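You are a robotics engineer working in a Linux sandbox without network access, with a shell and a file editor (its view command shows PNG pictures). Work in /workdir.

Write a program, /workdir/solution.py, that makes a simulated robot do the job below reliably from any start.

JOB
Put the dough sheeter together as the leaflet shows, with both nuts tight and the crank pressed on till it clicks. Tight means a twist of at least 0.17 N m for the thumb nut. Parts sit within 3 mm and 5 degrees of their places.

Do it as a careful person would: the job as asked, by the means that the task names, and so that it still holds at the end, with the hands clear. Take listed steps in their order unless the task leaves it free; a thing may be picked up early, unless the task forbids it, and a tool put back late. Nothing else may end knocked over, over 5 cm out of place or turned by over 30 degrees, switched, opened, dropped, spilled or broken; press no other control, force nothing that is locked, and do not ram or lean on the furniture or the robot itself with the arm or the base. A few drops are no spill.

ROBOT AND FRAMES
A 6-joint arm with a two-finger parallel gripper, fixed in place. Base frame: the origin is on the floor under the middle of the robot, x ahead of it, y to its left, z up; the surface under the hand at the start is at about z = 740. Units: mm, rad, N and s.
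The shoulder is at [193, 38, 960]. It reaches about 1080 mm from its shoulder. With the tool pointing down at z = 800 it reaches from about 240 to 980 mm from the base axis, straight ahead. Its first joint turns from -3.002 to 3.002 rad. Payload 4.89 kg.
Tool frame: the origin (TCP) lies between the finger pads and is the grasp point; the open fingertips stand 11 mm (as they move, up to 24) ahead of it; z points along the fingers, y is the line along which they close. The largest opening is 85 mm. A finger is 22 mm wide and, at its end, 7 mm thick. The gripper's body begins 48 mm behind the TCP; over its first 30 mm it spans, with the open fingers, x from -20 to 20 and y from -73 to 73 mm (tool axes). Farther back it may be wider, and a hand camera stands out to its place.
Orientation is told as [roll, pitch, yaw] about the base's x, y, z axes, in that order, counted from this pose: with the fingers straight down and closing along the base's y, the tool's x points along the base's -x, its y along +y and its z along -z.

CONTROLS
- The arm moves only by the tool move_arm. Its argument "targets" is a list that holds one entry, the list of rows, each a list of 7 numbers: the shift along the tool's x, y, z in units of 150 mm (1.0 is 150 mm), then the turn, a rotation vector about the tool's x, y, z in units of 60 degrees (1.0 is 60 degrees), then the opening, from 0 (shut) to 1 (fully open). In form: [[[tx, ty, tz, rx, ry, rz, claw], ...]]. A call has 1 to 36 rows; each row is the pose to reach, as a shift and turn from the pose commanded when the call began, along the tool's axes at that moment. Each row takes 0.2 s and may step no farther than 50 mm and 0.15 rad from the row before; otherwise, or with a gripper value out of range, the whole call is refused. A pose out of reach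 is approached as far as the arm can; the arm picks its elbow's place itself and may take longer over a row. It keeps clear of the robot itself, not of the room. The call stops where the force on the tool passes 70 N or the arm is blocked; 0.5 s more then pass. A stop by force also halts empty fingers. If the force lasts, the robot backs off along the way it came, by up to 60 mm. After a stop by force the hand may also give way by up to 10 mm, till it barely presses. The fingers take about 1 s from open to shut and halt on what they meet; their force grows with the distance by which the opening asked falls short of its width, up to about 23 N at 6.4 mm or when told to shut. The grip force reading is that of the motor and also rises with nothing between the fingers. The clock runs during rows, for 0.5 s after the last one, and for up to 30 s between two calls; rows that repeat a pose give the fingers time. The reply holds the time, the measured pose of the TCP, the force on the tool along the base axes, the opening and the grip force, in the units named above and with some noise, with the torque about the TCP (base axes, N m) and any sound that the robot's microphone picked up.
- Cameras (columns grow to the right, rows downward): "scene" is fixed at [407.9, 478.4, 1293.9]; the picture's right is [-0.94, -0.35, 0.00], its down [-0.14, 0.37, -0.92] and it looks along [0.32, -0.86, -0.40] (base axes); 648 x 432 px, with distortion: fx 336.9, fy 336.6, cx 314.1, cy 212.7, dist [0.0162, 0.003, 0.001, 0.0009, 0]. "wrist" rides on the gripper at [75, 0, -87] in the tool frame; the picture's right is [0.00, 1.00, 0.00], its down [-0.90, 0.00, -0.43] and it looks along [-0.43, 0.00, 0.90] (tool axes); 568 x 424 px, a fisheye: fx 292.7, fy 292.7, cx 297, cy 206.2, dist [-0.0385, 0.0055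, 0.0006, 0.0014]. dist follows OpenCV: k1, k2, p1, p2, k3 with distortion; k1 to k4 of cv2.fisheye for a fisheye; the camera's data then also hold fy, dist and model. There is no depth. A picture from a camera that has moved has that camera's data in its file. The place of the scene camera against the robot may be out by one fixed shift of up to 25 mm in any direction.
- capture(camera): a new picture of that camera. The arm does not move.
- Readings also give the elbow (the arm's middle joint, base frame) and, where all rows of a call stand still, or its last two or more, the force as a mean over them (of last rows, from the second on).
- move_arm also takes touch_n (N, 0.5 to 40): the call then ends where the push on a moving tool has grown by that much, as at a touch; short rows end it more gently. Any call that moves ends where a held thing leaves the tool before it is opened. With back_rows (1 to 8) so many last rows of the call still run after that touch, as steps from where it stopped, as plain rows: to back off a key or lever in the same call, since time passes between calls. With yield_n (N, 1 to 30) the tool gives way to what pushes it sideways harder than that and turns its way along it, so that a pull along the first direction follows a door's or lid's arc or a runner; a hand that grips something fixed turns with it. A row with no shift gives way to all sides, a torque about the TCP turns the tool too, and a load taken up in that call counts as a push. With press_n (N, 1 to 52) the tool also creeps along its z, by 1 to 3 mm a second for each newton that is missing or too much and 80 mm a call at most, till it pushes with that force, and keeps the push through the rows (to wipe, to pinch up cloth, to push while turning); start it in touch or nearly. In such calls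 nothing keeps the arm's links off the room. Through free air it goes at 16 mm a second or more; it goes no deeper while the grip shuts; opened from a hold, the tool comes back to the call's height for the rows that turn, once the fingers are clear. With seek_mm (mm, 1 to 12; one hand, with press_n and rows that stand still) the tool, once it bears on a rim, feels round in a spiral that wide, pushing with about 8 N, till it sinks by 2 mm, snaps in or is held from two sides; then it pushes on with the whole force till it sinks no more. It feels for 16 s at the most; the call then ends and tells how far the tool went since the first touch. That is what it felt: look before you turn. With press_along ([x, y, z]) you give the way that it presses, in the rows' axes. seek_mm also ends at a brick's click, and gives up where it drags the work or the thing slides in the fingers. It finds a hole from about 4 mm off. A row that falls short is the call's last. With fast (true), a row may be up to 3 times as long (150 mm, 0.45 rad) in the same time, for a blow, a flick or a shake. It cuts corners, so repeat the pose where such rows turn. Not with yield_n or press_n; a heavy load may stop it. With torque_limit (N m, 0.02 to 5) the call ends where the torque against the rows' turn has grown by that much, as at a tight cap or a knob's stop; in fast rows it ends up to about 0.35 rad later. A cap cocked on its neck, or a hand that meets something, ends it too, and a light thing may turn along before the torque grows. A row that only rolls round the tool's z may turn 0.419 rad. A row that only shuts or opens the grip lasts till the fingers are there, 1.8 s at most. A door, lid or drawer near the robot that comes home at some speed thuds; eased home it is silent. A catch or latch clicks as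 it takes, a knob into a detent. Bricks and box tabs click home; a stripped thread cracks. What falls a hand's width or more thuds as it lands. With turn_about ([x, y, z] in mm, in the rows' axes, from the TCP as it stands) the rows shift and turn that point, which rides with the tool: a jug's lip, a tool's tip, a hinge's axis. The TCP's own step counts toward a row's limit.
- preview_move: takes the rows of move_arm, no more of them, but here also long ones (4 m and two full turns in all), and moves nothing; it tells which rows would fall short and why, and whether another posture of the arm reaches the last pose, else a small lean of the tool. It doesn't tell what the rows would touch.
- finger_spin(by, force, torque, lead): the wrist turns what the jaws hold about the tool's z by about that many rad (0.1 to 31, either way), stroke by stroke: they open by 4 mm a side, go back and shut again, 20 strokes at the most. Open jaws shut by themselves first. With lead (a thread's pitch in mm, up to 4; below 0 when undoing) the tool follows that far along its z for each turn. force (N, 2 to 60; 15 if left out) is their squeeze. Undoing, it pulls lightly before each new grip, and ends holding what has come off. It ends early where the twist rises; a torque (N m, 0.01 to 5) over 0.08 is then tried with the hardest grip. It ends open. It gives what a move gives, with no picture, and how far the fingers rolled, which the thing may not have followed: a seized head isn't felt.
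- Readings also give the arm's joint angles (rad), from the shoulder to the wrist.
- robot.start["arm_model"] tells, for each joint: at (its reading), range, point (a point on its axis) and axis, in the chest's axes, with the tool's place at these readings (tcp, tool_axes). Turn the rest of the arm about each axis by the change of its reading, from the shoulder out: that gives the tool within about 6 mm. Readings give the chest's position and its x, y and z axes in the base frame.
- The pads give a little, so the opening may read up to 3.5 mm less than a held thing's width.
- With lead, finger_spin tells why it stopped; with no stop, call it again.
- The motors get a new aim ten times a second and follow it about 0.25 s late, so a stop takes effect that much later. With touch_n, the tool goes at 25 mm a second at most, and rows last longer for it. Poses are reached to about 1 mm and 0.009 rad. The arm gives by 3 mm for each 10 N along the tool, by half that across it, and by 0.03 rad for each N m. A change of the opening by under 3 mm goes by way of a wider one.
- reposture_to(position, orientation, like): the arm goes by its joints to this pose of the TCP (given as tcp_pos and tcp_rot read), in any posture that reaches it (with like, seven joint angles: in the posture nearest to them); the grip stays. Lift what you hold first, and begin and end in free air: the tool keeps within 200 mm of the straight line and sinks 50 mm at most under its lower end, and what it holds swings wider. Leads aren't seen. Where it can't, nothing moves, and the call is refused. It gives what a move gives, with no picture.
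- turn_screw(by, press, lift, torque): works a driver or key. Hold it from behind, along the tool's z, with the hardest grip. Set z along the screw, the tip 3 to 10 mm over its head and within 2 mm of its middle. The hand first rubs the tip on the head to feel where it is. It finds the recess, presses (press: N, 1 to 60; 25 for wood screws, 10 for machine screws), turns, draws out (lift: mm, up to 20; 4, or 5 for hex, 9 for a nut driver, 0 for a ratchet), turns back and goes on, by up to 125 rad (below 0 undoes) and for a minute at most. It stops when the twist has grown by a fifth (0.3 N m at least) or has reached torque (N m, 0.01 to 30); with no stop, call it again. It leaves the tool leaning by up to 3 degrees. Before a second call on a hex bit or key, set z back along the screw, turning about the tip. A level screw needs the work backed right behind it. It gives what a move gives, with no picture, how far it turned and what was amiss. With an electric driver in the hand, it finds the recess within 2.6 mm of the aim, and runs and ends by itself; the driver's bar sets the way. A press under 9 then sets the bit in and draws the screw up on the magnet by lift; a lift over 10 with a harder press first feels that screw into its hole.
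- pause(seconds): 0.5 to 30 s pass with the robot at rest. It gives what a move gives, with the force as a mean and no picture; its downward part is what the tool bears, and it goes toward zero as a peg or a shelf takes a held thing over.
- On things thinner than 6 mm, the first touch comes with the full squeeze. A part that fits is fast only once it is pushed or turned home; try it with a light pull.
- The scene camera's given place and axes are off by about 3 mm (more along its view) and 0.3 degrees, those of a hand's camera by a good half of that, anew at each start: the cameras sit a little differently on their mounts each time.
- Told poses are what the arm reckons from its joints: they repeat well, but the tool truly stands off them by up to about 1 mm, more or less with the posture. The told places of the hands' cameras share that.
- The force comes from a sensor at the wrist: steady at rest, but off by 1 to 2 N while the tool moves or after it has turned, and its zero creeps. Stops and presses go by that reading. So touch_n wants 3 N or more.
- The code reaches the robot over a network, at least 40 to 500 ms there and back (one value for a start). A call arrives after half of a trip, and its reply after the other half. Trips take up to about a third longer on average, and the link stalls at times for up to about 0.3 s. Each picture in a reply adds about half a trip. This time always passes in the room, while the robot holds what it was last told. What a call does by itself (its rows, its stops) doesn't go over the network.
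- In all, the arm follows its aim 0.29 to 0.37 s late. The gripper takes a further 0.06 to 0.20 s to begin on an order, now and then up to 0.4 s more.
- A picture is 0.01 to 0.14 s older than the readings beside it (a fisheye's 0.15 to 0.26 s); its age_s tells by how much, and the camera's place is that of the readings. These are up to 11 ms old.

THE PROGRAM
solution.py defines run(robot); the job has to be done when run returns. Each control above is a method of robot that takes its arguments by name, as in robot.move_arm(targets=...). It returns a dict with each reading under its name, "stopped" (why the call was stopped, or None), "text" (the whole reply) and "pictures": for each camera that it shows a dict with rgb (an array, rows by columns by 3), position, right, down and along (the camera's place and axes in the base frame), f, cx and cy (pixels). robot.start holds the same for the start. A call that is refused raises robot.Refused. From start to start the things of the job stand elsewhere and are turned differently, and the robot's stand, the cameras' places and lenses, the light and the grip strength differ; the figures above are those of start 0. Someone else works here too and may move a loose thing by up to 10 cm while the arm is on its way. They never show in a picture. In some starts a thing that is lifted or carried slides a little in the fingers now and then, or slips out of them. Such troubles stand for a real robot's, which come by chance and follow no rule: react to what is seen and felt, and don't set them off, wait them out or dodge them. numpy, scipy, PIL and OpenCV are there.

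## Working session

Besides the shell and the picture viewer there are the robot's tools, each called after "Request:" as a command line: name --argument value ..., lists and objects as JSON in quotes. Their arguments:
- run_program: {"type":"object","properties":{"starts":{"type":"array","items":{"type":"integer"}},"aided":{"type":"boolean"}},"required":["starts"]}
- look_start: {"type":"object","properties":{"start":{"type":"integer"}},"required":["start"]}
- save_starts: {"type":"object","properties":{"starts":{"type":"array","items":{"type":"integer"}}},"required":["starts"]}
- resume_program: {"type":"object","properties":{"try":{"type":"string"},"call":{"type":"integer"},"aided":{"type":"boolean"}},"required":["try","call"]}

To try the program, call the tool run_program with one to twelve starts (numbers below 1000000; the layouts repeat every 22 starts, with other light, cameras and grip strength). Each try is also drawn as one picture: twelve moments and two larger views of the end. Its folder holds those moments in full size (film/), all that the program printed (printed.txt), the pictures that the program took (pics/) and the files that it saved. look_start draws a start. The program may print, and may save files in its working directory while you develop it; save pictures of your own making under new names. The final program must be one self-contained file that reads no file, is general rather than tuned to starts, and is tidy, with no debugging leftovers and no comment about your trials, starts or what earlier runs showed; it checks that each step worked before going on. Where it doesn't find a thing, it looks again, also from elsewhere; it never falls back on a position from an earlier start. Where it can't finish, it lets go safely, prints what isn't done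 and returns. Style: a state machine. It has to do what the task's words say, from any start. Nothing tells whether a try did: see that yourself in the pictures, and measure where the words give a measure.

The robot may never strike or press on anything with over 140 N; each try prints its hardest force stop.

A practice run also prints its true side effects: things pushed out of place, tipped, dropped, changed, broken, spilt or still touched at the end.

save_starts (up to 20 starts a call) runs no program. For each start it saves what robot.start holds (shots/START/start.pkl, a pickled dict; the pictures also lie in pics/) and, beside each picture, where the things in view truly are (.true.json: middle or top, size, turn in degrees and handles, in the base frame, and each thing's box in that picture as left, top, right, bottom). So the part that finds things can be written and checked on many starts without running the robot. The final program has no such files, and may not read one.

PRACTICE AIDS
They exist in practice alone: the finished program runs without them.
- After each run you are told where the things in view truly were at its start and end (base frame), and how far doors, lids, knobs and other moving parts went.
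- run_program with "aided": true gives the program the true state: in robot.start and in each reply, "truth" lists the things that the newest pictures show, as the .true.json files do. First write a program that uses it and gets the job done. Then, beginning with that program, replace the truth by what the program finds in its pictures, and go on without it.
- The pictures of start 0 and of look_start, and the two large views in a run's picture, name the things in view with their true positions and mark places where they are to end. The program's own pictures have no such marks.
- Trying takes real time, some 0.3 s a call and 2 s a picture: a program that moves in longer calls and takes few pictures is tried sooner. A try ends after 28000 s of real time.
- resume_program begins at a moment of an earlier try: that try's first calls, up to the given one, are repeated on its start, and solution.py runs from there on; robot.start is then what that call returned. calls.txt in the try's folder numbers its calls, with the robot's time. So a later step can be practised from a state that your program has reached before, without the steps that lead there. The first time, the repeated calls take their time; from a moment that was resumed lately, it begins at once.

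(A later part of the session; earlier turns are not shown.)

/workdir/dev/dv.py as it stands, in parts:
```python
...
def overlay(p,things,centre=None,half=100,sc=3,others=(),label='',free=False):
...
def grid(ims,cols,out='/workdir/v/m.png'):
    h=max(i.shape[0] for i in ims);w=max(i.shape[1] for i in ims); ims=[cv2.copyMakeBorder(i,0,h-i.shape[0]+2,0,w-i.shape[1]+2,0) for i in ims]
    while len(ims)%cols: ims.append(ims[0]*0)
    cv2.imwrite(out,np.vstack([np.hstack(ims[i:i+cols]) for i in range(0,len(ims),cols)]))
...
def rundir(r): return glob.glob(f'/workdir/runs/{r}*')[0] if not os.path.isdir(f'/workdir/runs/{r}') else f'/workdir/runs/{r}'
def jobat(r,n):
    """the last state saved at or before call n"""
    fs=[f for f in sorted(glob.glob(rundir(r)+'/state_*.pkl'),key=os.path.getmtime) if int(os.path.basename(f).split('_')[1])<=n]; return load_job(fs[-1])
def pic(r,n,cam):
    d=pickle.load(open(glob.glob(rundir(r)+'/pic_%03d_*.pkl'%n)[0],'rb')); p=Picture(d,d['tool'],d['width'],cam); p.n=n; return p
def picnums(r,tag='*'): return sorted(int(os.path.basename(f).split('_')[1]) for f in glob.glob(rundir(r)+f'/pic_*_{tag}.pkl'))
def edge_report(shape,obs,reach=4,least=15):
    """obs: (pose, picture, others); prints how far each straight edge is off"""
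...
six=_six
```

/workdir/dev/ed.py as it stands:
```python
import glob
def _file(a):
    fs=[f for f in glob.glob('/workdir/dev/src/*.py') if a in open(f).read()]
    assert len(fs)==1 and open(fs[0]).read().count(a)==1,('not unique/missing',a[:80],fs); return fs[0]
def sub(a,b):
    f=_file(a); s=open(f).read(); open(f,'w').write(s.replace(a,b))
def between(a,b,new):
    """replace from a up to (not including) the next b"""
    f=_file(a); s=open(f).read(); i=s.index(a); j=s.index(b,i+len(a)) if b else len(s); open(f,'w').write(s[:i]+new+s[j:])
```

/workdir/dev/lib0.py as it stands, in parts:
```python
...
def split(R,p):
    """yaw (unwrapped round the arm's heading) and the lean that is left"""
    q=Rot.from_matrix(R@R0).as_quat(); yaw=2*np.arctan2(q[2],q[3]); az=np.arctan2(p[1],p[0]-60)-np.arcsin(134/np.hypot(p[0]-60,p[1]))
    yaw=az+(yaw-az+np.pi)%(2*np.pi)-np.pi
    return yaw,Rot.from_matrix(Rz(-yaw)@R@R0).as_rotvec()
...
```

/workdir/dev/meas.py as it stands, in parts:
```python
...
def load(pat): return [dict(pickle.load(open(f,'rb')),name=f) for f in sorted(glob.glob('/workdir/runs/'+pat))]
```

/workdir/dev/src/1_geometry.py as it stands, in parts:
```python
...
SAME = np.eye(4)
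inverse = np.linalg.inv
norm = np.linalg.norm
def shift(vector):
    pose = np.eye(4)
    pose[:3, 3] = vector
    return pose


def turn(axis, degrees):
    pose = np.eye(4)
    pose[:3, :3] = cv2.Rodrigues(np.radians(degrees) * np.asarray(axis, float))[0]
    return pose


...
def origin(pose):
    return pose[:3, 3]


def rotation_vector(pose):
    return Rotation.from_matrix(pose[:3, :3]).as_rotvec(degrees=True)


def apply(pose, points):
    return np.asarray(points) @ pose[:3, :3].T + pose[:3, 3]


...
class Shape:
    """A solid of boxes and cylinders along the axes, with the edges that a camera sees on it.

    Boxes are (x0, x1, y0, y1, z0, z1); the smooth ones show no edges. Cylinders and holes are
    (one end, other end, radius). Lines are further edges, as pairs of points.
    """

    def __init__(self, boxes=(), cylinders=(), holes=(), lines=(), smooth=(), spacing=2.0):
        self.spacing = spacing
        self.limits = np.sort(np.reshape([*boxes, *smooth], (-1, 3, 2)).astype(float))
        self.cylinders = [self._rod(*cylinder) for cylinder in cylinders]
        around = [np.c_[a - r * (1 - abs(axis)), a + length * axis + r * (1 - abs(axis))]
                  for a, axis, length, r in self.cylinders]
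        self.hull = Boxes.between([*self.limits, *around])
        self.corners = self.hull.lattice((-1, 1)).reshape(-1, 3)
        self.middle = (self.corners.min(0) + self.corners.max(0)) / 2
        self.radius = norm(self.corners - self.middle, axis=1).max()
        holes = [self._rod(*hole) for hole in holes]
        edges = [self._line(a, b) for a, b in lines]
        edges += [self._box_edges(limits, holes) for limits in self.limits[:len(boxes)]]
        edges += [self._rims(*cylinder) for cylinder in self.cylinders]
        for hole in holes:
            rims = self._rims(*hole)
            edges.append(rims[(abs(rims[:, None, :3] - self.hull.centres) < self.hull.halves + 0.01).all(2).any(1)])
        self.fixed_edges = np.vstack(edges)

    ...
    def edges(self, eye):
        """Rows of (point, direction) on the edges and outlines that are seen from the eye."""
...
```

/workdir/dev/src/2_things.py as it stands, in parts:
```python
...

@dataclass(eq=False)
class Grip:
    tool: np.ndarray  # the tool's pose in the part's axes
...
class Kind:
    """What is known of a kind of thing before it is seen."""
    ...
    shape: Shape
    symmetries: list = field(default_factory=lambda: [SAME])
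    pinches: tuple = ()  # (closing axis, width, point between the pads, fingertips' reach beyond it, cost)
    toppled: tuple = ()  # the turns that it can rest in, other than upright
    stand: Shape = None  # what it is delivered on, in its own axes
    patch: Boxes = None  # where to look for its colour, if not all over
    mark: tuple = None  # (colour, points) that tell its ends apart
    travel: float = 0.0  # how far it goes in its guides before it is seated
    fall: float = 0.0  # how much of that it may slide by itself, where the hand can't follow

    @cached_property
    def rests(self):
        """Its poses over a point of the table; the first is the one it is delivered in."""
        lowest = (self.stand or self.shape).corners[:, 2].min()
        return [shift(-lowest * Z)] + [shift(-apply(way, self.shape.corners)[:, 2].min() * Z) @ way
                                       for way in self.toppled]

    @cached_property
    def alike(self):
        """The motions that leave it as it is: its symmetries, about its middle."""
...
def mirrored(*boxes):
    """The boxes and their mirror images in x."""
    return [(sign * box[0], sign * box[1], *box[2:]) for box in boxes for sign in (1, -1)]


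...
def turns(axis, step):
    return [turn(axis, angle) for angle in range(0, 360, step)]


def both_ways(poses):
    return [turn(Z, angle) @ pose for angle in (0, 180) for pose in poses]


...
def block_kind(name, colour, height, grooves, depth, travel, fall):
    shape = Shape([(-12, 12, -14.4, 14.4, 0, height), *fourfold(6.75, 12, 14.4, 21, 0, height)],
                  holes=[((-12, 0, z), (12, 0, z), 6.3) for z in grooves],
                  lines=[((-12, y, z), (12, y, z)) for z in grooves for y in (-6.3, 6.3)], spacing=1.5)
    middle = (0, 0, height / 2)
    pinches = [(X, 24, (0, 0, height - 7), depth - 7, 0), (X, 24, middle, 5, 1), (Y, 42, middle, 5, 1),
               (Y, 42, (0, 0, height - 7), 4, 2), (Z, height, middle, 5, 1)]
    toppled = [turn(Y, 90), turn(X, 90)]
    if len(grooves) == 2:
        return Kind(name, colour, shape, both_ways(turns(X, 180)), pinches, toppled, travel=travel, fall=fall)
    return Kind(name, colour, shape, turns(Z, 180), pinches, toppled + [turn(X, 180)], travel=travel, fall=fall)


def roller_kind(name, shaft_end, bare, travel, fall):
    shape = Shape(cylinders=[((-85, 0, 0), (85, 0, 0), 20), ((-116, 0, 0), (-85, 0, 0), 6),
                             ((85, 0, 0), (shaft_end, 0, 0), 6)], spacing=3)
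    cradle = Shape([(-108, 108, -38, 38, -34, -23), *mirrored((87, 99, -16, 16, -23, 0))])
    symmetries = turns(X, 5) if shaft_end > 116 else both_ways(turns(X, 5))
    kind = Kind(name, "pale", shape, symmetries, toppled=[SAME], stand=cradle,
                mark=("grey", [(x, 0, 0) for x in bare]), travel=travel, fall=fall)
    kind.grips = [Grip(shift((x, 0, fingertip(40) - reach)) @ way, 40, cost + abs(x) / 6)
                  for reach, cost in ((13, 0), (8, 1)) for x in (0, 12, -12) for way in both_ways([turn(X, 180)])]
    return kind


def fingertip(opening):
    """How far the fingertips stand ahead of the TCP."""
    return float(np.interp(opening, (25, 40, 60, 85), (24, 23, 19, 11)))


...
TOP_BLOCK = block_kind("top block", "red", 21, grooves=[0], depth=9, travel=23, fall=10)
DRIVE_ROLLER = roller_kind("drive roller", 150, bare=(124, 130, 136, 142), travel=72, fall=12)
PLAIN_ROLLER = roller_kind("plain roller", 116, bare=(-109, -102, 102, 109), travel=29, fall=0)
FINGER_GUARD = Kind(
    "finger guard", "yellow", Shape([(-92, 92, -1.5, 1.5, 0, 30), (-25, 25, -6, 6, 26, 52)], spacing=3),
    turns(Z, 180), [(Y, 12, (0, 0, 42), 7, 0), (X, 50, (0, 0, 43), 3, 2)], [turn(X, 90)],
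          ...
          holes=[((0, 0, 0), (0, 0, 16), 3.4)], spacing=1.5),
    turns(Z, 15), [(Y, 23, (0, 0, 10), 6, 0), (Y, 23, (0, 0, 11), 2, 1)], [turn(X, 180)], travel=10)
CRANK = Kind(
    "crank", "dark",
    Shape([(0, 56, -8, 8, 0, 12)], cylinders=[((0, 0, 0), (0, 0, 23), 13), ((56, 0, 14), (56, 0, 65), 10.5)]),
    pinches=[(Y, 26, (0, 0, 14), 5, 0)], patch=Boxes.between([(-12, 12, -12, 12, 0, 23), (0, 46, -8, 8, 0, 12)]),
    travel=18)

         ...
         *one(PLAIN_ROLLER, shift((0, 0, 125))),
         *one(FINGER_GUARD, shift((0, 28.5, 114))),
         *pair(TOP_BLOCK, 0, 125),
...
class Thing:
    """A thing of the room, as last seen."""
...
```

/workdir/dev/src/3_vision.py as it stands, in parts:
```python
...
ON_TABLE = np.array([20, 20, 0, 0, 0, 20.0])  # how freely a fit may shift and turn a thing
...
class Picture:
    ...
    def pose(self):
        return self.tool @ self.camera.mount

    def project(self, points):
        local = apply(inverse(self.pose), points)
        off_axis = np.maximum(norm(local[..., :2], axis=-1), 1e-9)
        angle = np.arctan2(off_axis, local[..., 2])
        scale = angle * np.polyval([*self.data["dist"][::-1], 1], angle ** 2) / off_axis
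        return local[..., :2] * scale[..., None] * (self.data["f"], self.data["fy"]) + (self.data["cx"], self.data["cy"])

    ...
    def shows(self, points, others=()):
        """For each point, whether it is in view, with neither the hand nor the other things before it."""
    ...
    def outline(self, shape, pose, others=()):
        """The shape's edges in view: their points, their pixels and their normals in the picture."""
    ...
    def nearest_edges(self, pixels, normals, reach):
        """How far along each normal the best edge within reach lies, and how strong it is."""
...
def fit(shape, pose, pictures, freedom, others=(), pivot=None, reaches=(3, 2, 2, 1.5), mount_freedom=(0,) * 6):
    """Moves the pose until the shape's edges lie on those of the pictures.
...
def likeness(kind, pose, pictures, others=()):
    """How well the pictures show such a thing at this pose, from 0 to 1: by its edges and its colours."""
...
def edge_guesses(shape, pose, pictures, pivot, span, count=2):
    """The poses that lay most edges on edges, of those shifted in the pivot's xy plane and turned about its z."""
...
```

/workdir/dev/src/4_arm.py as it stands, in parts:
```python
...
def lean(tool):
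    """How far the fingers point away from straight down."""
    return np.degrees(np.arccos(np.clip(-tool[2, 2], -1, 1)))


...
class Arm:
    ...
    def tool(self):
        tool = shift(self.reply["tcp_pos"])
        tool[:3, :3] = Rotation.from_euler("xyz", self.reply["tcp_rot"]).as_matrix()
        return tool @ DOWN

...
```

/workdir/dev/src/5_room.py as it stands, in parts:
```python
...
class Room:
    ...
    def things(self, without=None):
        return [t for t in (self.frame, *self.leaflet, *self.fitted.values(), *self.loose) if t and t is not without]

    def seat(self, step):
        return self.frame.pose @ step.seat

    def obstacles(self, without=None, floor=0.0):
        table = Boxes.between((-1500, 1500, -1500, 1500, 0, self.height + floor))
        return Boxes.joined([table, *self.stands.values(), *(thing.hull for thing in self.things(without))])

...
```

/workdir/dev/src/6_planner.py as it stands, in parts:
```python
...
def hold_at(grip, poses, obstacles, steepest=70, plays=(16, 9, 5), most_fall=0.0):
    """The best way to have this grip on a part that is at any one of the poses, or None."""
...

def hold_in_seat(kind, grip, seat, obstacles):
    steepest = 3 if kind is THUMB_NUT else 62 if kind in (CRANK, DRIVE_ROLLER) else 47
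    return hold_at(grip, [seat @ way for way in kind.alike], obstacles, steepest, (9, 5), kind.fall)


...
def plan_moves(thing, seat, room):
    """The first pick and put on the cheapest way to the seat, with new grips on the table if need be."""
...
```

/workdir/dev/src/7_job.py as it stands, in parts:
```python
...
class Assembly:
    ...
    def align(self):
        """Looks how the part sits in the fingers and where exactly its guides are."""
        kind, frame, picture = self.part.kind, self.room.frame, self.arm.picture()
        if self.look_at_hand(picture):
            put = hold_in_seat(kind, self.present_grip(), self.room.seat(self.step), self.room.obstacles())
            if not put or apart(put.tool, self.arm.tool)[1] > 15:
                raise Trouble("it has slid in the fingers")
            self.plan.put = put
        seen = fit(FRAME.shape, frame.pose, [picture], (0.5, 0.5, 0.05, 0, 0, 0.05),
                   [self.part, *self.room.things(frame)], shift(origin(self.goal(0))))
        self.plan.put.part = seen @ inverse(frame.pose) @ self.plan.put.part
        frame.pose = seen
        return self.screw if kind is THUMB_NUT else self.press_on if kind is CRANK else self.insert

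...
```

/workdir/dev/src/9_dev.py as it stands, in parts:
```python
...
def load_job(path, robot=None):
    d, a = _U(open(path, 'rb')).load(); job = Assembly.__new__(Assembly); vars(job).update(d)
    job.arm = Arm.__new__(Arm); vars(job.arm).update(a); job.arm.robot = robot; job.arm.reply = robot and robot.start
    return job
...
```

View /workdir/v/m.png

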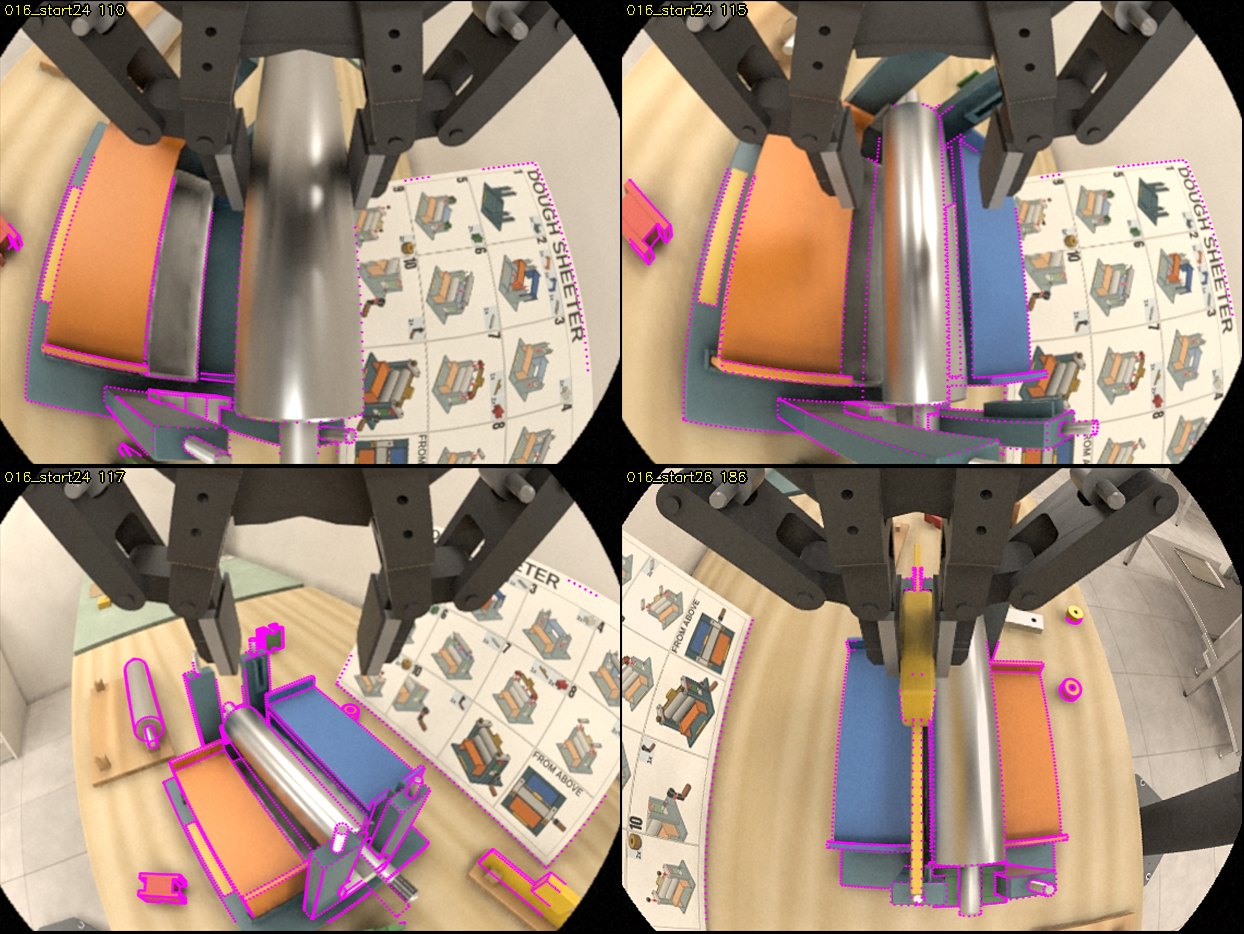

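```bash
cd /workdir/dev; export OMP_NUM_THREADS=1 OPENBLAS_NUM_THREADS=1; cat t8.py; cat t9.py; cat > t11.py <<'E'
from dv import *
runs=[os.path.basename(r) for r in sorted(glob.glob('/workdir/runs/01[456]_*'))]
for name in sys.argv[1:]:
  for tag in ('reach','align'):
    obs=[]
    for r in runs:
        for n in picnums(r,tag):
            j=jobat(r,n-1)
            if j.part.kind.name!=name: continue
            p=pic(r,n,j.arm.camera); k=j.part.kind; p.n=(hash(r)%1000)*1000+n
            if tag=='reach': pose=fit(k.shape,j.plan.pick.part,[p],ON_TABLE/8,j.room.things(j.part))
            else: pose=fit(k.shape,p.tool@j.in_hand,[p],(0.01,.5,0.01,.01,.01,.3),j.room.things(),p.tool)
            # the end toward the camera is +x
            if len(k.symmetries) in (2,4) and apply(inverse(pose),origin(p.pose))@(1,1,0)<0: pose=pose@turn(Z,180)
            obs.append((pose,p,j.room.things(j.part)))
    print(name,tag,len(obs)); edge_report(k.shape,obs,least=8)
E
python t11.py "finger guard"
```

```text
from dv import *
ims=[]
for r,ns in (('010_',None),('013_start16',None),('013_start12',None),('013_start0',None)):
  for n in picnums(r,'align'):
    if n>175: continue
    j=load_job(glob.glob(rundir(r)+'/state_%03d_align.pkl'%(n-1))[0]); p=pic(r,n,j.arm.camera); k=j.part.kind
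    pads=p.tool@shift((fingertip(p.data['width'])-8)*Z); g=p.tool@j.in_hand
    a=fit(k.shape,g,[p],(.5,.3,.1,.1,.1,.1),pivot=pads,reaches=(6,4,3,2,2)); b=fit(k.shape,a,[p],(3,.3,3,.2,4,.2),pivot=pads,reaches=(8,6,4,3,2,2))
    print(r,n,k.name[:10],six(inverse(pads)@a@inverse(g)@pads),'%.2f'%likeness(k,a,[p]),six(inverse(pads)@b@inverse(g)@pads),'%.2f'%likeness(k,b,[p]))
    if k is FLOUR_PAN or r=='013_start12': ims.append(overlay(p,[Thing(k,a)],centre=(297,130),half=110,sc=2.6,label=f'{r} {n}'))
grid(ims,3)
from dv import *
r='014_start0'; j=jobat(r,54); cam=j.arm.camera; print(picnums(r)[-6:])
j=load_job(glob.glob(rundir(r)+'/state_*_grasp.pkl')[0]); j=load_job(sorted(glob.glob(rundir(r)+'/state_*_grasp.pkl'))[-1]); pose=j.part.pose
ins=inverse(j.plan.grip.tool)
P=[pic(r,n,cam) for n in picnums(r,'survey')[-6:]+picnums(r)[-5:-3]]; H=[pic(r,n,cam) for n in (56,59)]
for rad in (11,11.25,11.5,11.8):
  for top in (16,):
    sh=Shape(cylinders=[((0,0,5),(0,0,top),rad),((0,0,0),(0,0,5),7)],holes=[((0,0,0),(0,0,top),3.4)],spacing=1.5); k=Kind('n','yellow',sh)
    q=fit(sh,pose,P,ON_TABLE,[j.room.frame]); g=H[0].tool@ins; h=fit(sh,g,H[:1],(3,.3,3,.1,.1,.1),reaches=(5,4,3,2,2))
    print(rad,top,six(inverse(pose)@q)[:19],'%.2f'%likeness(k,q,P,[j.room.frame]),six(inverse(g)@h)[:19],'%.2f'%likeness(k,h,H[:1]))
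ims=[overlay(H[0],[Thing(THUMB_NUT,H[0].tool@ins)],half=45,sc=6),overlay(P[-1],[Thing(THUMB_NUT,pose)],half=45,sc=6)]
p=pic(r,63,cam); ims.append(overlay(p,[],centre=p.project(np.array([533,-218,758.])),half=22.5,sc=12))
grid(ims,3)
finger guard reach 4
   ('*', -1.5, 30.0) n 156 views 4 y-0.72(0.2) z-0.02(3.0) res 0.30
   ('*', -6.0, 52.0) n 64 views 4 y-0.09(0.3) z+0.00(3.0) res 0.44
   ('*', 1.5, 0.0) n 70 views 2 y+0.25(0.3) z+0.02(3.0) res 0.27
   ('*', 1.5, 30.0) n 156 views 4 y+0.14(0.2) z-0.00(3.0) res 0.18
   ('*', 6.0, 52.0) n 64 views 4 y-0.41(0.2) z-0.02(3.0) res 0.30
   (-25.0, '*', 52.0) n 16 views 4 x+0.29(1.8) z-0.24(2.4) res 0.19
   (-92.0, -1.5, '*') n 17 views 4 x-0.01(3.0) y-0.87(0.3) res 0.35
   (-92.0, 1.5, '*') n 35 views 4 x+0.01(3.0) y+0.23(0.3) res 0.20
   (25.0, '*', 26.0) n 11 views 4 x+0.24(0.9) z-0.06(2.9) res 0.19
   (25.0, '*', 52.0) n 16 views 4 x-0.22(1.0) z+0.10(2.8) res 0.28
   (25.0, -6.0, '*') n 32 views 4 x+0.01(2.9) y-0.01(0.4) res 0.33
   (25.0, 6.0, '*') n 32 views 4 x-0.19(3.0) y-0.36(0.4) res 0.28
finger guard align 4
   ('*', -1.5, 30.0) n 114 views 4 y-0.33(0.2) z-0.04(3.0) res 0.36
   ('*', 1.5, 30.0) n 114 views 4 y+0.59(0.2) z-0.04(3.0) res 0.45
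   (-25.0, '*', 52.0) n 16 views 4 x+0.46(2.2) z-0.44(2.1) res 0.53
   (25.0, '*', 26.0) n 15 views 4 x+0.52(1.2) z-0.19(2.8) res 1.07
   (25.0, '*', 52.0) n 13 views 4 x-0.83(1.4) z+0.37(2.7) res 0.88
   (25.0, -6.0, '*') n 32 views 4 x-0.23(3.0) y+0.07(0.4) res 0.27
   (25.0, 6.0, '*') n 32 views 4 x-0.14(3.0) y-0.11(0.4) res 0.26
```

```bash
cd /workdir/dev; export OMP_NUM_THREADS=1 OPENBLAS_NUM_THREADS=1; cat > e1.py <<'E'
from ed import *
sub('''    Boxes are (x0, x1, y0, y1, z0, z1); the smooth ones show no edges. Cylinders and holes are
    (one end, other end, radius). Lines are further edges, as pairs of points.''','''    Boxes are (x0, x1, y0, y1, z0, z1); the smooth ones show no edges. Cylinders and holes are
    (one end, other end, radius); the rounded ones show no rims. Lines are further edges, as pairs of points.''')
sub("lines=(), smooth=(), spacing=2.0):","lines=(), smooth=(), rounded=(), spacing=2.0):")
sub("for cylinder in cylinders]\n        around","for cylinder in (*cylinders, *rounded)]\n        around")
sub("for cylinder in self.cylinders]\n        for hole","for cylinder in self.cylinders[:len(cylinders)]]\n        for hole")
E
python e1.py; cat > t12.py <<'E'
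from dv import *
def groups(name,runs,far=330):
    """(pose, pictures, others) for each spell in which the thing stood still"""
    G=[]
    for r in runs:
        cam=jobat(r,999).arm.camera; cur=[]
        first=min(int(os.path.basename(f).split('_')[1]) for f in glob.glob(rundir(r)+'/state_*_choose.pkl'))
        for n in picnums(r):
            j=jobat(r,max(n,first))
            for t in j.room.things():
                if t.kind.name!=name: continue
                d=pickle.load(open(glob.glob(rundir(r)+'/pic_%03d_*.pkl'%n)[0],'rb'))
                if norm(origin(d['tool']@cam.mount)-t.middle)>far: continue
                p=pic(r,n,cam)
                if p.shows(apply(t.pose,t.kind.shape.corners),j.room.things(t)).mean()<.5: continue
                g=next((g for g in cur if norm(apply(g[0],t.kind.shape.middle)-t.middle)<2),None)
                if g is None: g=[t.pose,[],[o for o in j.room.things(t) if norm(o.middle-t.middle)<200],t in j.room.loose]; cur.append(g)
                g[1].append(p)
        G+=[g for g in cur if len(g[1])>2]
    return G
def score(sh,pose,P,others):
    s=n=0
    for p in P:
        pts,px,nm=p.outline(sh,pose,others)
        if len(pts): off,st=p.nearest_edges(px,nm,3); s+=(np.clip((st-3)/15,0,1)/(1+(off/.7)**2)).sum(); n+=len(pts)
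    return s,n
def optimise(make,x,G,names):
    x=np.array(x,float)
    def total(x,keep=False):
        sh=make(*x); S=np.zeros(2)
        for g in G:
            q=fit(sh,g[0],g[1],ON_TABLE if g[3] else (1,1,2,.2,.2,.2),g[2],reaches=(3,2) if keep else (2,))
            if keep: g[0]=q
            S+=score(sh,q,g[1],g[2])
        return S[0]/S[1]
    for step in (1,.5,.25):
        total(x,True); best=total(x)
        for i in range(len(x)):
            for sg in (1,-1):
                moved=False
                for _ in range(4):
                    y=x.copy(); y[i]+=sg*step; v=total(y)
                    if v<=best: break
                    x,best,moved=y,v,True
                if moved: break
        print(step,'%.3f'%best,dict(zip(names.split(),x.tolist())),flush=True)
    return x
if __name__=='__main__':
    R=['016_start%d'%s for s in (0,24,25,26,27,28)]
    if sys.argv[1]=='crank':
        G=groups('crank',R,260); print([len(g[1]) for g in G])
        optimise(lambda r,h,w,a,b,x,q,z0,z1: Shape([(0,x,-w,w,a,b)],cylinders=[((0,0,0),(0,0,h),r)],rounded=[((x,0,z0),(x,0,z1),q)]),[13,23,8,0,12,56,10.5,16,66],G,'r h w a b x q z0 z1')
    else:
        G=groups('finger guard',R[2:5],260); print([len(g[1]) for g in G])
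        for g in G: g[1]=g[1][:6]
        optimise(lambda l,t,h,x,w,a,b: Shape([(-l,l,-t,t,0,h),(-x,x,-w,w,a,b)],spacing=3),[92,2,30,25,6,26,52],G,'l t h x w a b')
E
(timeout 550 python t12.py crank > /tmp/c.txt 2>&1 &  timeout 550 python t12.py guard; wait; cat /tmp/c.txt)
```

```text
[3]
1 0.625 {'l': 92.0, 't': 2.0, 'h': 30.0, 'x': 25.0, 'w': 6.0, 'a': 26.0, 'b': 52.0}
0.5 0.636 {'l': 91.5, 't': 2.0, 'h': 30.0, 'x': 24.5, 'w': 6.0, 'a': 25.0, 'b': 52.0}
0.25 0.642 {'l': 91.5, 't': 2.0, 'h': 30.0, 'x': 24.25, 'w': 6.0, 'a': 25.25, 'b': 52.0}
/workdir/dev/t12.py:35: RuntimeWarning: invalid value encountered in scalar divide
  return S[0]/S[1]
[]
1 nan {'r': 17.0, 'h': 27.0, 'w': 12.0, 'a': 4.0, 'b': 16.0, 'x': 60.0, 'q': 14.5, 'z0': 20.0, 'z1': 70.0}
0.5 nan {'r': 19.0, 'h': 29.0, 'w': 14.0, 'a': 6.0, 'b': 18.0, 'x': 62.0, 'q': 16.5, 'z0': 22.0, 'z1': 72.0}
0.25 nan {'r': 20.0, 'h': 30.0, 'w': 15.0, 'a': 7.0, 'b': 19.0, 'x': 63.0, 'q': 17.5, 'z0': 23.0, 'z1': 73.0}
```

```bash
cd /workdir/dev; export OMP_NUM_THREADS=1 OPENBLAS_NUM_THREADS=1; sed -i 's/mean()<.5: continue/mean()<.25: continue/; s/if len(g\[1\])>2\]/if len(g[1])>1]/; s/R,260)/R,340)/; s/R\[2:5\],260)/R[2:6],320)/' t12.py; (timeout 550 python t12.py crank > /tmp/c.txt 2>&1 &  timeout 550 python t12.py guard; wait; cat /tmp/c.txt)
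```

```text
[6, 12, 4, 6, 13, 6]
1 0.643 {'l': 92.0, 't': 2.0, 'h': 30.0, 'x': 25.0, 'w': 6.0, 'a': 25.0, 'b': 52.0}
0.5 0.678 {'l': 91.5, 't': 2.0, 'h': 29.5, 'x': 24.5, 'w': 6.0, 'a': 24.5, 'b': 51.5}
0.25 0.704 {'l': 91.5, 't': 2.0, 'h': 29.25, 'x': 24.5, 'w': 5.75, 'a': 23.75, 'b': 51.5}
[3, 4, 2, 2, 14, 4, 3]
1 0.607 {'r': 13.0, 'h': 23.0, 'w': 8.0, 'a': 0.0, 'b': 14.0, 'x': 56.0, 'q': 10.5, 'z0': 18.0, 'z1': 66.0}
0.5 0.632 {'r': 13.0, 'h': 23.5, 'w': 8.0, 'a': 1.0, 'b': 14.0, 'x': 55.5, 'q': 10.5, 'z0': 18.0, 'z1': 66.0}
0.25 0.673 {'r': 12.75, 'h': 23.75, 'w': 8.25, 'a': 1.5, 'b': 14.0, 'x': 55.5, 'q': 10.75, 'z0': 17.75, 'z1': 66.0}
```

```bash
cd /workdir/dev; export OMP_NUM_THREADS=1 OPENBLAS_NUM_THREADS=1; python - <<'E'
from dv import *
seen=set()
for c in ['scene','wrist']:
  for t in json.load(open(f'/workdir/shots/0/pics/000_{c}.true.json'))['things']:
    if t['name'] not in seen: seen.add(t['name']); print({k:v for k,v in t.items() if k!='box'})
for s in (0,24,25,26,27,28): print(jobat(f'016_start{s}',60).room.height, end=' ')
E
cat > e1.py <<'E'
from ed import *
sub("Shape([(-92, 92, -1.5, 1.5, 0, 30), (-25, 25, -6, 6, 26, 52)], spacing=3)","Shape([(-91.7, 91.7, -2, 2, 0, 29.8), (-24.7, 24.7, -5.9, 5.9, 24, 51.8)], spacing=3)")
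sub("Shape([(0, 56, -8, 8, 0, 12)], cylinders=[((0, 0, 0), (0, 0, 23), 13), ((56, 0, 14), (56, 0, 65), 10.5)]),","Shape([(0, 55.3, -8, 8, 2, 14)], cylinders=[((0, 0, 0), (0, 0, 24), 12.9)],\n          rounded=[((55.3, 0, 18), (55.3, 0, 66), 10.9)]),")
sub("shift((0, 28.5, 114))","shift((0, 28.5, 116))")
E
python e1.py
cat > t8.py <<'E'
from dv import *
rows=[]
for r in ['016_start%d'%s for s in (0,24,25,26,27,28)]:
  for n in picnums(r,'align'):
    j=load_job(glob.glob(rundir(r)+'/state_%03d_align.pkl'%(n-1))[0]); p=pic(r,n,j.arm.camera); k=j.part.kind; o=j.room.things()
    pads=p.tool@shift((fingertip(p.data['width'])-8)*Z); g=p.tool@j.in_hand
    a=fit(k.shape,g,[p],(.5,.3,.1,.1,.1,.1),o,pivot=pads,reaches=(5,4,3,2,2)); b=fit(k.shape,a,[p],(3,.3,3,.2,4,.2),o,pivot=pads,reaches=(6,4,3,2,2))
    f=lambda T: '%5.1f %5.1f %5.1f'%tuple(np.r_[origin(T),rotation_vector(T)][[0,2,4]])
    pts,px,nm=p.outline(k.shape,a,o); d=abs(((p.project(apply(b@inverse(a),pts))-px)*nm).sum(1))
    rows.append((k.name,'%s %3d|%s %.2f|%s %.2f px%.1f'%(r[9:].rjust(2),n,f(inverse(pads)@a@inverse(g)@pads)[:5],likeness(k,a,[p],o),f(inverse(pads)@b@inverse(g)@pads),likeness(k,b,[p],o),np.percentile(d,90))))
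for name in dict(rows):
    L=[b for a,b in rows if a==name]; print(name)
    for i in range(0,len(L),3): print('   '.join(L[i:i+3]))
E
python t8.py
```

```text
{'name': 'feed table', 'centre': [756.0, -345.0, 789.0], 'size': [156.0, 58.0, 98.0], 'yaw': -127.0, 'tilt': 0, 'foot_top_z': [740.0, 838.0]}
{'name': 'take-off table', 'centre': [663.0, -314.0, 772.0], 'size': [156.0, 58.0, 64.0], 'yaw': -137.0, 'tilt': 0, 'foot_top_z': [740.0, 804.0]}
{'name': 'flour pan', 'centre': [441.0, -848.0, 751.0], 'size': [160.0, 38.0, 22.0], 'yaw': -174.0, 'tilt': 0, 'foot_top_z': [740.0, 762.0]}
{'name': 'bed block', 'centre': [878.0, -218.0, 751.0], 'size': [24.0, 42.0, 22.0], 'yaw': -4.0, 'tilt': 0, 'foot_top_z': [740.0, 762.0]}
{'name': 'gap block', 'centre': [878.0, -363.0, 761.0], 'size': [24.0, 42.0, 43.0], 'yaw': 41.0, 'tilt': 0, 'foot_top_z': [740.0, 783.0]}
{'name': 'top block', 'centre': [350.0, -623.0, 750.0], 'size': [24.0, 42.0, 21.0], 'yaw': 172.0, 'tilt': 0, 'foot_top_z': [740.0, 761.0]}
{'name': 'plain roller', 'centre': [656.0, -180.0, 774.0], 'size': [40.0, 40.0, 232.0], 'yaw': -44.0, 'tilt': 90, 'foot_top_z': [754.0, 794.0]}
{'name': 'drive roller', 'centre': [592.0, -138.0, 774.0], 'size': [40.0, 40.0, 266.0], 'yaw': -34.0, 'tilt': 90, 'foot_top_z': [754.0, 794.0]}
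{'name': 'finger guard', 'centre': [391.0, -669.0, 776.0], 'size': [184.0, 12.0, 52.0], 'yaw': -136.0, 'tilt': 0, 'foot_top_z': [750.0, 802.0]}
{'name': 'cap bar', 'centre': [166.0, -607.0, 746.0], 'size': [24.0, 84.0, 12.0], 'yaw': 131.0, 'tilt': 0, 'foot_top_z': [740.0, 752.0]}
{'name': 'thumb nut', 'centre': [430.0, -279.0, 748.0], 'size': [24.0, 24.0, 16.0], 'yaw': -2.0, 'tilt': 0, 'foot_top_z': [740.0, 756.0]}
739.9319049566714 740.1716501207878 740.0215943519788 740.1323155776545 739.6594449186717 740.2014010346919 bed block
 0  41| -0.5 0.65| -0.1  -0.7  -1.3 0.66 px0.6    0  60|  0.9 0.62|  1.1  -0.1  -1.1 0.65 px0.4   24  80| -0.6 0.66| -0.2  -0.8  -0.8 0.68 px0.5
24  95|  0.8 0.70|  0.9  -0.0  -0.6 0.69 px0.3   25  83| -0.6 0.66| -0.8   0.3  -1.0 0.67 px0.4   25 109| -0.4 0.66| -0.1  -0.5  -0.8 0.66 px0.4
26  96|  0.8 0.68|  0.7   0.4  -0.8 0.68 px0.4   26 111| -0.4 0.69| -0.1  -0.5  -0.8 0.68 px0.5   27  81|  0.1 0.64|  0.3  -0.4  -0.4 0.65 px0.3
27  96| -0.5 0.64| -0.2  -0.5  -0.6 0.65 px0.3   28  84|  0.8 0.63|  0.1   1.3  -0.3 0.67 px0.5   28  99|  0.2 0.66|  0.2  -0.0  -0.6 0.66 px0.3
drive roller
 0  75|  0.0 0.65| -0.1  -1.1   0.0 0.68 px0.8   24 110| -0.1 0.57|  0.6  -1.1  -0.4 0.68 px2.5   25 124|  0.1 0.68|  0.0  -0.6  -0.2 0.69 px0.2
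26 126| -0.2 0.63| -0.4  -1.1  -0.4 0.70 px0.6   27 111|  0.1 0.72|  0.0  -0.8  -0.2 0.72 px0.4   28 114| -0.3 0.68| -0.5  -1.1  -0.3 0.70 px0.7
gap block
 0  90| -0.3 0.63|  0.3  -1.1   0.3 0.62 px0.5    0 105|  0.4 0.63|  0.1   0.5  -0.6 0.63 px0.3   25 138|  0.5 0.64|  0.6  -0.0  -0.3 0.65 px0.1
25 154| -0.1 0.61| -0.4   0.2  -0.8 0.60 px0.3   26 140|  0.5 0.62|  0.0   0.8  -0.2 0.63 px0.4   26 156| -0.0 0.59| -0.1   0.2  -0.3 0.61 px0.2
27 125| -0.1 0.61| -0.4   0.5   0.3 0.63 px0.2   27 152| -0.1 0.62| -0.5   0.5   0.2 0.65 px0.2   28 128| -0.5 0.62| -0.7   0.3  -0.5 0.63 px0.2
28 144| -0.4 0.66| -0.7   0.4  -0.4 0.65 px0.2
crank
 0 131|  0.0 0.25|  0.1   0.5  -3.5 0.34 px2.9    0 144| -0.1 0.29| -0.3   0.6  -2.1 0.36 px1.7    0 158|  0.4 0.43|  0.3   0.2  -0.3 0.44 px0.2
 0 172|  0.6 0.45|  0.3   0.6  -0.3 0.45 px0.4
flour pan
24  38|  0.3 0.63|  0.2  -0.1   0.2 0.65 px0.2   25  41| -0.1 0.58| -0.3  -1.1  -0.3 0.59 px0.7   26  42| -0.1 0.61| -0.1  -0.6  -0.3 0.65 px0.3
27  37| -0.1 0.64| -0.1   0.1   0.1 0.64 px0.1   28  41|  0.3 0.64|  0.4   0.1  -0.2 0.64 px0.2
take-off table
24  52| -0.5 0.59| -0.7   0.8  -0.6 0.77 px1.5   25  55|  0.1 0.72|  0.0  -0.2  -0.1 0.72 px0.1   26  68| -0.2 0.75| -0.5  -0.8  -0.7 0.77 px0.4
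27  52|  0.0 0.76| -0.0   0.4  -0.3 0.76 px0.6   28  55| -0.8 0.71| -1.3  -0.9  -1.0 0.75 px0.4
feed table
24  66| -0.7 0.23| -0.7  -0.4   0.2 0.23 px0.5   25  69|  0.9 0.74|  0.7  -0.7  -0.8 0.77 px0.5   26  82| -0.6 0.29| -1.1   4.5  -1.0 0.67 px5.8
27  67|  0.6 0.72|  0.6   0.7   0.0 0.77 px0.9   28  70|  0.3 0.71|  0.3   0.8  -0.1 0.78 px0.6
plain roller
25 169| -0.1 0.71| -0.0   0.3   0.4 0.71 px0.1   26 172|  0.3 0.50|  0.3  -0.7   0.3 0.69 px1.3   27 168|  0.4 0.63|  0.8   1.2   0.6 0.70 px0.8
28 160| -0.1 0.65|  0.1   0.6   0.4 0.70 px0.5
finger guard
25 183|  0.2 0.73|  0.5  -0.6  -0.5 0.74 px0.2   26 186|  0.3 0.72|  0.9  -0.6   0.3 0.74 px0.2   27 182|  0.1 0.73| -0.1   0.3   1.1 0.73 px0.1
28 174|  0.3 0.69| -0.1   0.4   2.4 0.73 px0.2
top block
25 197|  0.0 0.67| -0.0   0.3  -0.8 0.68 px0.2   25 211|  0.1 0.62| -0.0   0.7  -1.1 0.64 px0.4   27 199| -0.1 0.64| -0.4   0.9  -1.0 0.66 px0.4
27 225|  0.4 0.65| -0.0   1.0  -0.6 0.66 px0.4
cap bar
25 225| -0.6 0.71| -0.7   0.1  -0.5 0.71 px0.4   25 239| -0.2 0.65| -0.6   0.6  -1.0 0.68 px0.7   27 240|  0.7 0.74|  0.6   0.3  -0.5 0.74 px0.2
27 254|  0.2 0.70| -0.0   0.4  -0.5 0.70 px0.4
thumb nut
25 253|  0.3 0.66|  0.5  -0.2  -1.2 0.68 px0.5   27 268| -0.0 0.61|  0.2  -0.4  -1.2 0.64 px0.5
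```

```bash
cd /workdir/dev; export OMP_NUM_THREADS=1 OPENBLAS_NUM_THREADS=1; cat > t13.py <<'E'
from dv import *
ims=[]; r='016_start0'
for n in (131,144,158,172):
    j=load_job(glob.glob(rundir(r)+'/state_%03d_align.pkl'%(n-1))[0]); p=pic(r,n,j.arm.camera); k=j.part.kind; o=j.room.things()
    pads=p.tool@shift((fingertip(p.data['width'])-8)*Z)@turn(X,90); g=p.tool@j.in_hand
    a=fit(k.shape,g,[p],(.5,.1,.3,.1,.1,.1),o,pivot=pads,reaches=(5,4,3,2,2))
    c=[a]+[fit(k.shape,q,[p],(3,3,.3,.2,.2,4),o,pads,(6,4,3,2,2)) for q in [a,*edge_guesses(k.shape,a,[p],pads,25)]]
    s=[likeness(k,q,[p],o) for q in c]
    for q,x in zip(c,s): print(n,six(inverse(pads)@q@inverse(g)@pads),'%.2f'%x)
    ims+=[overlay(p,[Thing(k,q)],centre=(297,135),half=80,sc=3.6,label=f'{n}')[:,130:-130] for q in (a,c[np.argmax(s)])]
print(six(j.in_hand), lean(p.tool))
grid(ims,4)
E
python t13.py
```

```text
131 ( 0.03 -0.00 -0.02 |-0.01 -0.01  0.00) 0.25
131 ( 0.09  0.51  0.06 |-0.01  0.02  3.53) 0.34
131 ( 0.61 -0.42  0.20 | 0.03  0.08  4.30) 0.39
131 ( 0.51 -0.35  0.23 | 0.04  0.10  4.41) 0.39
144 (-0.09 -0.00  0.02 |-0.00  0.00  0.00) 0.29
144 (-0.29  0.62  0.10 | 0.00  0.07  2.07) 0.36
144 (-0.26  0.55  0.12 | 0.01  0.08  2.22) 0.36
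144 (-0.29  0.62  0.10 | 0.00  0.07  2.07) 0.36
158 ( 0.40  0.01  0.14 | 0.00  0.02  0.01) 0.43
158 ( 0.29  0.23  0.18 | 0.00  0.05  0.26) 0.44
158 ( 0.29  0.23  0.18 | 0.00  0.05  0.26) 0.44
158 (-0.00  1.10  0.23 | 0.03  0.07  3.27) 0.52
172 ( 0.55  0.02  0.13 | 0.00  0.01  0.01) 0.45
172 ( 0.26  0.65  0.18 | 0.00  0.06  0.30) 0.45
172 ( 0.76 -0.37  0.19 | 0.03  0.05  2.51) 0.44
172 ( 0.26  0.65  0.18 | 0.00  0.06  0.30) 0.45
( 7.00  0.00 31.06 |-0.00 -150.00 -0.00) 59.8742392061706
```

View /workdir/v/m.png

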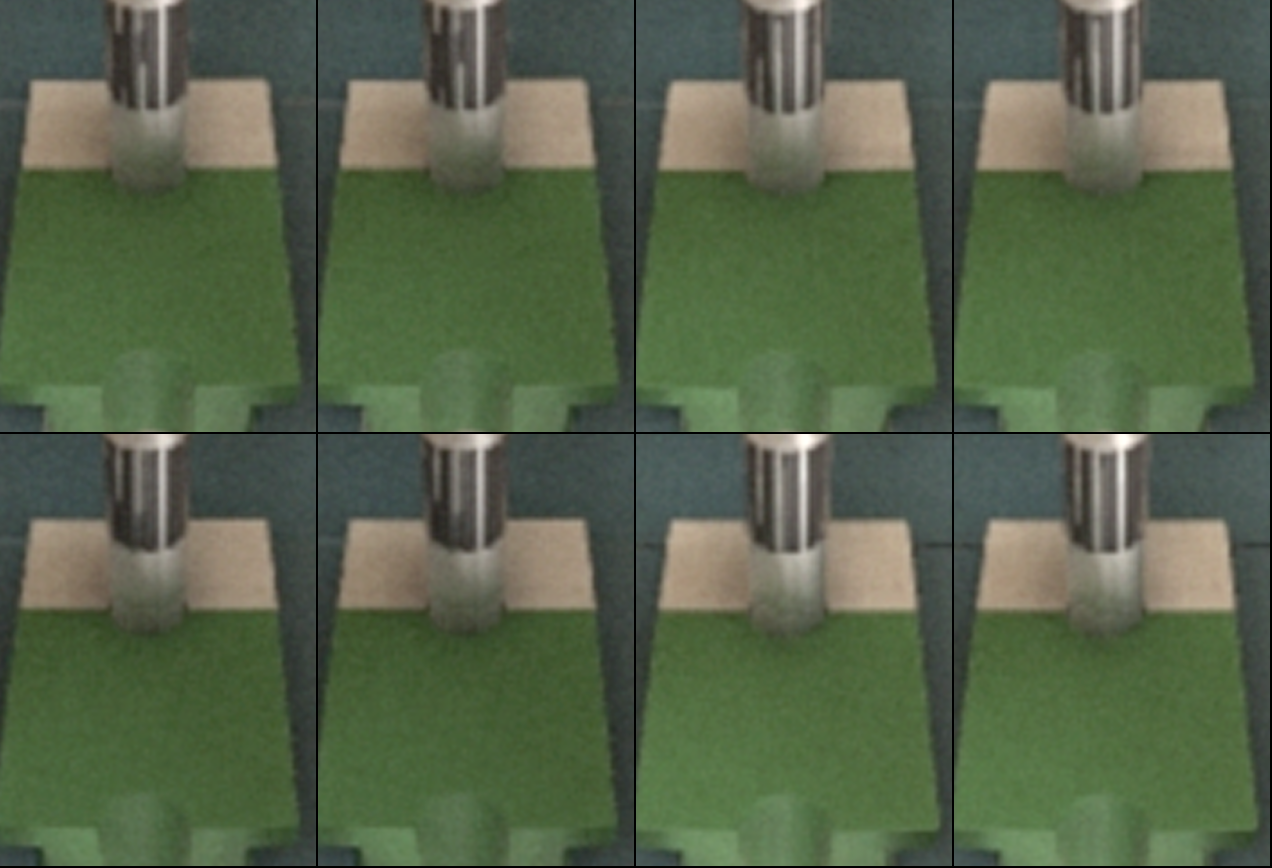

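```bash
cd /workdir/dev; export OMP_NUM_THREADS=1 OPENBLAS_NUM_THREADS=1; sed -i 's/centre=(297,135),half=80,sc=3.6/centre=(297,320),half=110,sc=3.4/; s/130:-130/230:-230/' t13.py; python t13.py >/dev/null
```

```text
(no output)
```

View /workdir/v/m.png

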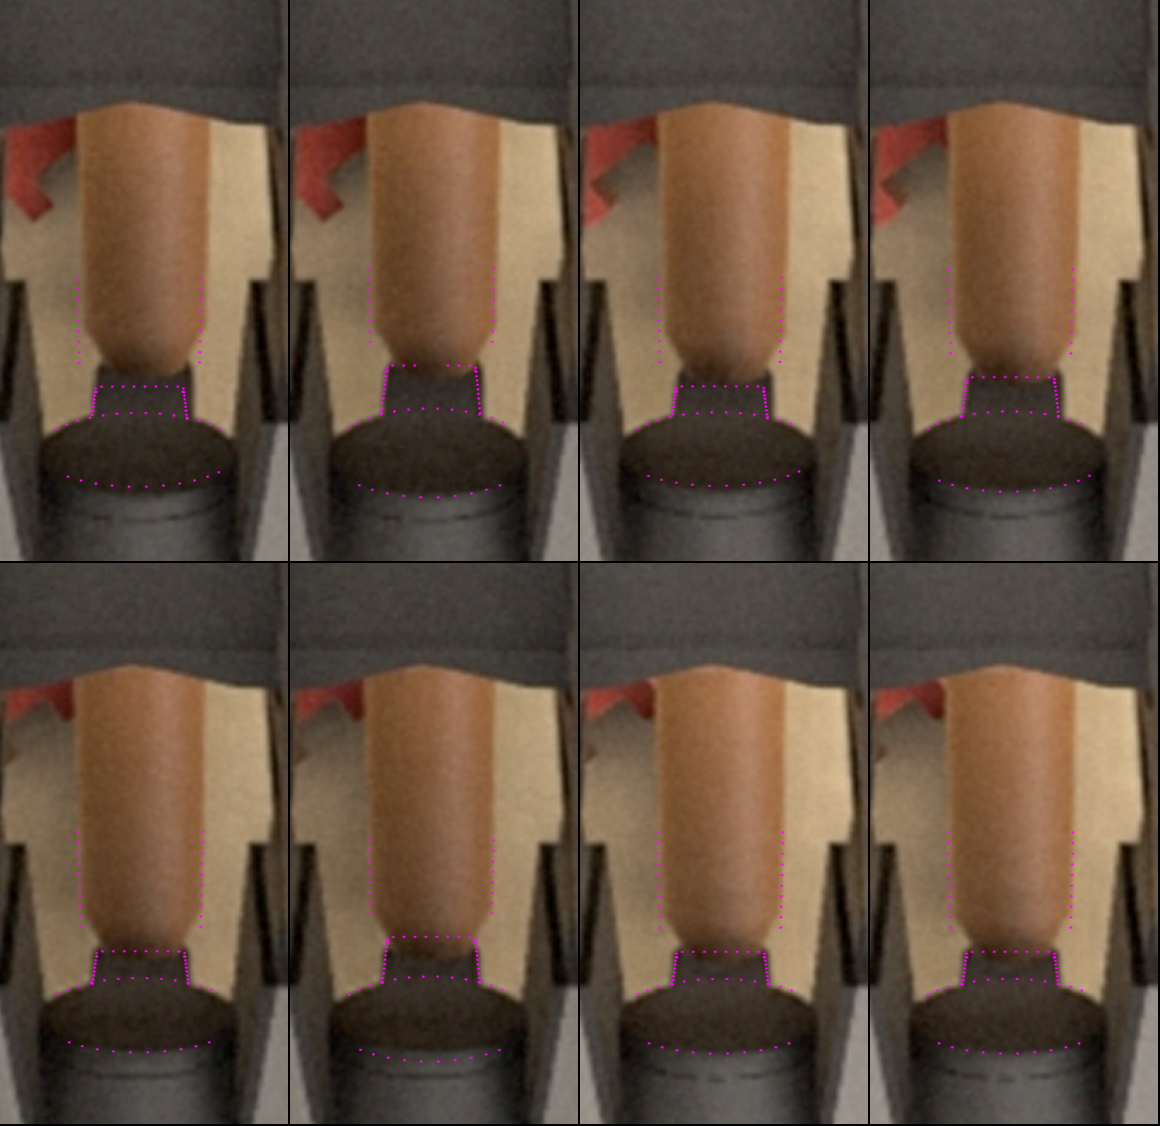

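```bash
cd /workdir/dev; export OMP_NUM_THREADS=1 OPENBLAS_NUM_THREADS=1; grep -h -o '{[^{]*"crank"[^}]*}' ../shots/*/pics/*.true.json | head -2; python - <<'E'
import json,glob
for f in glob.glob('/workdir/shots/*/pics/*.true.json')[:12]:
    for t in json.load(open(f))['things']:
        if t['name']=='crank': print(t['size'],end='')
E
cat > e1.py <<'E'
from ed import *
sub("(0, 55.3, -8, 8, 2, 14)","(0, 62, -8, 8, 2, 14)")
sub("((55.3, 0, 18), (55.3, 0, 66), 10.9)","((55.3, 0, 19), (55.3, 0, 67), 10.9)")
sub("""    fall: float = 0.0  # how much of that it may slide by itself, where the hand can't follow
""","""    fall: float = 0.0  # how much of that it may slide by itself, where the hand can't follow
    roll: float = 0.0  # how far it rolls toward the back as it does so
    steepest: float = 47.0  # how far the hand may lean at its seat
""")
between("def roller_kind(","def fingertip",'''def roller_kind(name, shaft_end, bare, **seating):
    shape = Shape(cylinders=[((-85, 0, 0), (85, 0, 0), 20), ((-116, 0, 0), (-85, 0, 0), 6),
                             ((85, 0, 0), (shaft_end, 0, 0), 6)], spacing=3)
    cradle = Shape([(-108, 108, -38, 38, -34, -23), *mirrored((87, 99, -16, 16, -23, 0))])
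    symmetries = turns(X, 5) if shaft_end > 116 else both_ways(turns(X, 5))
    kind = Kind(name, "pale", shape, symmetries, toppled=[SAME], stand=cradle,
                mark=("grey", [(x, 0, 0) for x in bare]), **seating)
    kind.grips = [Grip(shift((x, 0, fingertip(40) - reach)) @ way, 40, cost + abs(x) / 6)
                  for reach, cost in ((13, 0), (8, 1)) for x in (0, 12, -12) for way in both_ways([turn(X, 180)])]
    return kind


''')
sub("travel=72, fall=12)","travel=72, fall=12, roll=2.5, steepest=62)")
sub("[turn(X, 180)], travel=10)\nCRANK","[turn(X, 180)],\n    travel=10, steepest=3)\nCRANK")
sub("    travel=18)","    travel=18, steepest=62)")
between("def hold_in_seat(","@dataclass\nclass Plan",'''def hold_in_seat(kind, grip, seat, obstacles, leeway=0):
    poses = [seat @ shift(-kind.roll * Y) @ way for way in kind.alike]
    return hold_at(grip, poses, obstacles, kind.steepest + leeway, (9, 5), kind.fall)


''')
sub("self.room.seat(self.step), self.room.obstacles())\n            if not put or","self.room.seat(self.step), self.room.obstacles(), 15)\n            if not put or")
E
python e1.py; python - <<'E'
from dv import *
for r,n in (('016_start24',103),('016_start25',118),('016_start0',70)):
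    j=jobat(r,n); t=time.time(); P=plan_moves(j.part,j.room.seat(j.step),j.room); F=inverse(j.room.frame.pose)
    print(j.part.kind.name,P.final,origin(P.grip.tool),'lean',lean(P.put.tool),'fall',P.put.fall,P.put.opening,origin(F@P.put.tool),'pick lean',lean(P.pick.tool),time.time()-t)
E
```

```text
drive roller True [ 0.  0. 15.] lean 35.00291016933414 fall 7.0 49 [ -0.   -11.1  101.29] pick lean 8.537736462515939e-07 2.695899248123169
drive roller True [ 0.  0. 15.] lean 35.00258635217851 fall 7.0 49 [ -0.   -11.1  101.29] pick lean 0.0 2.980503797531128
drive roller True [ 0.  0. 10.] lean 0.01884430720418436 fall 0.0 49 [-0.  -2.5 92. ] pick lean 8.537736462515939e-07 0.17665767669677734
```

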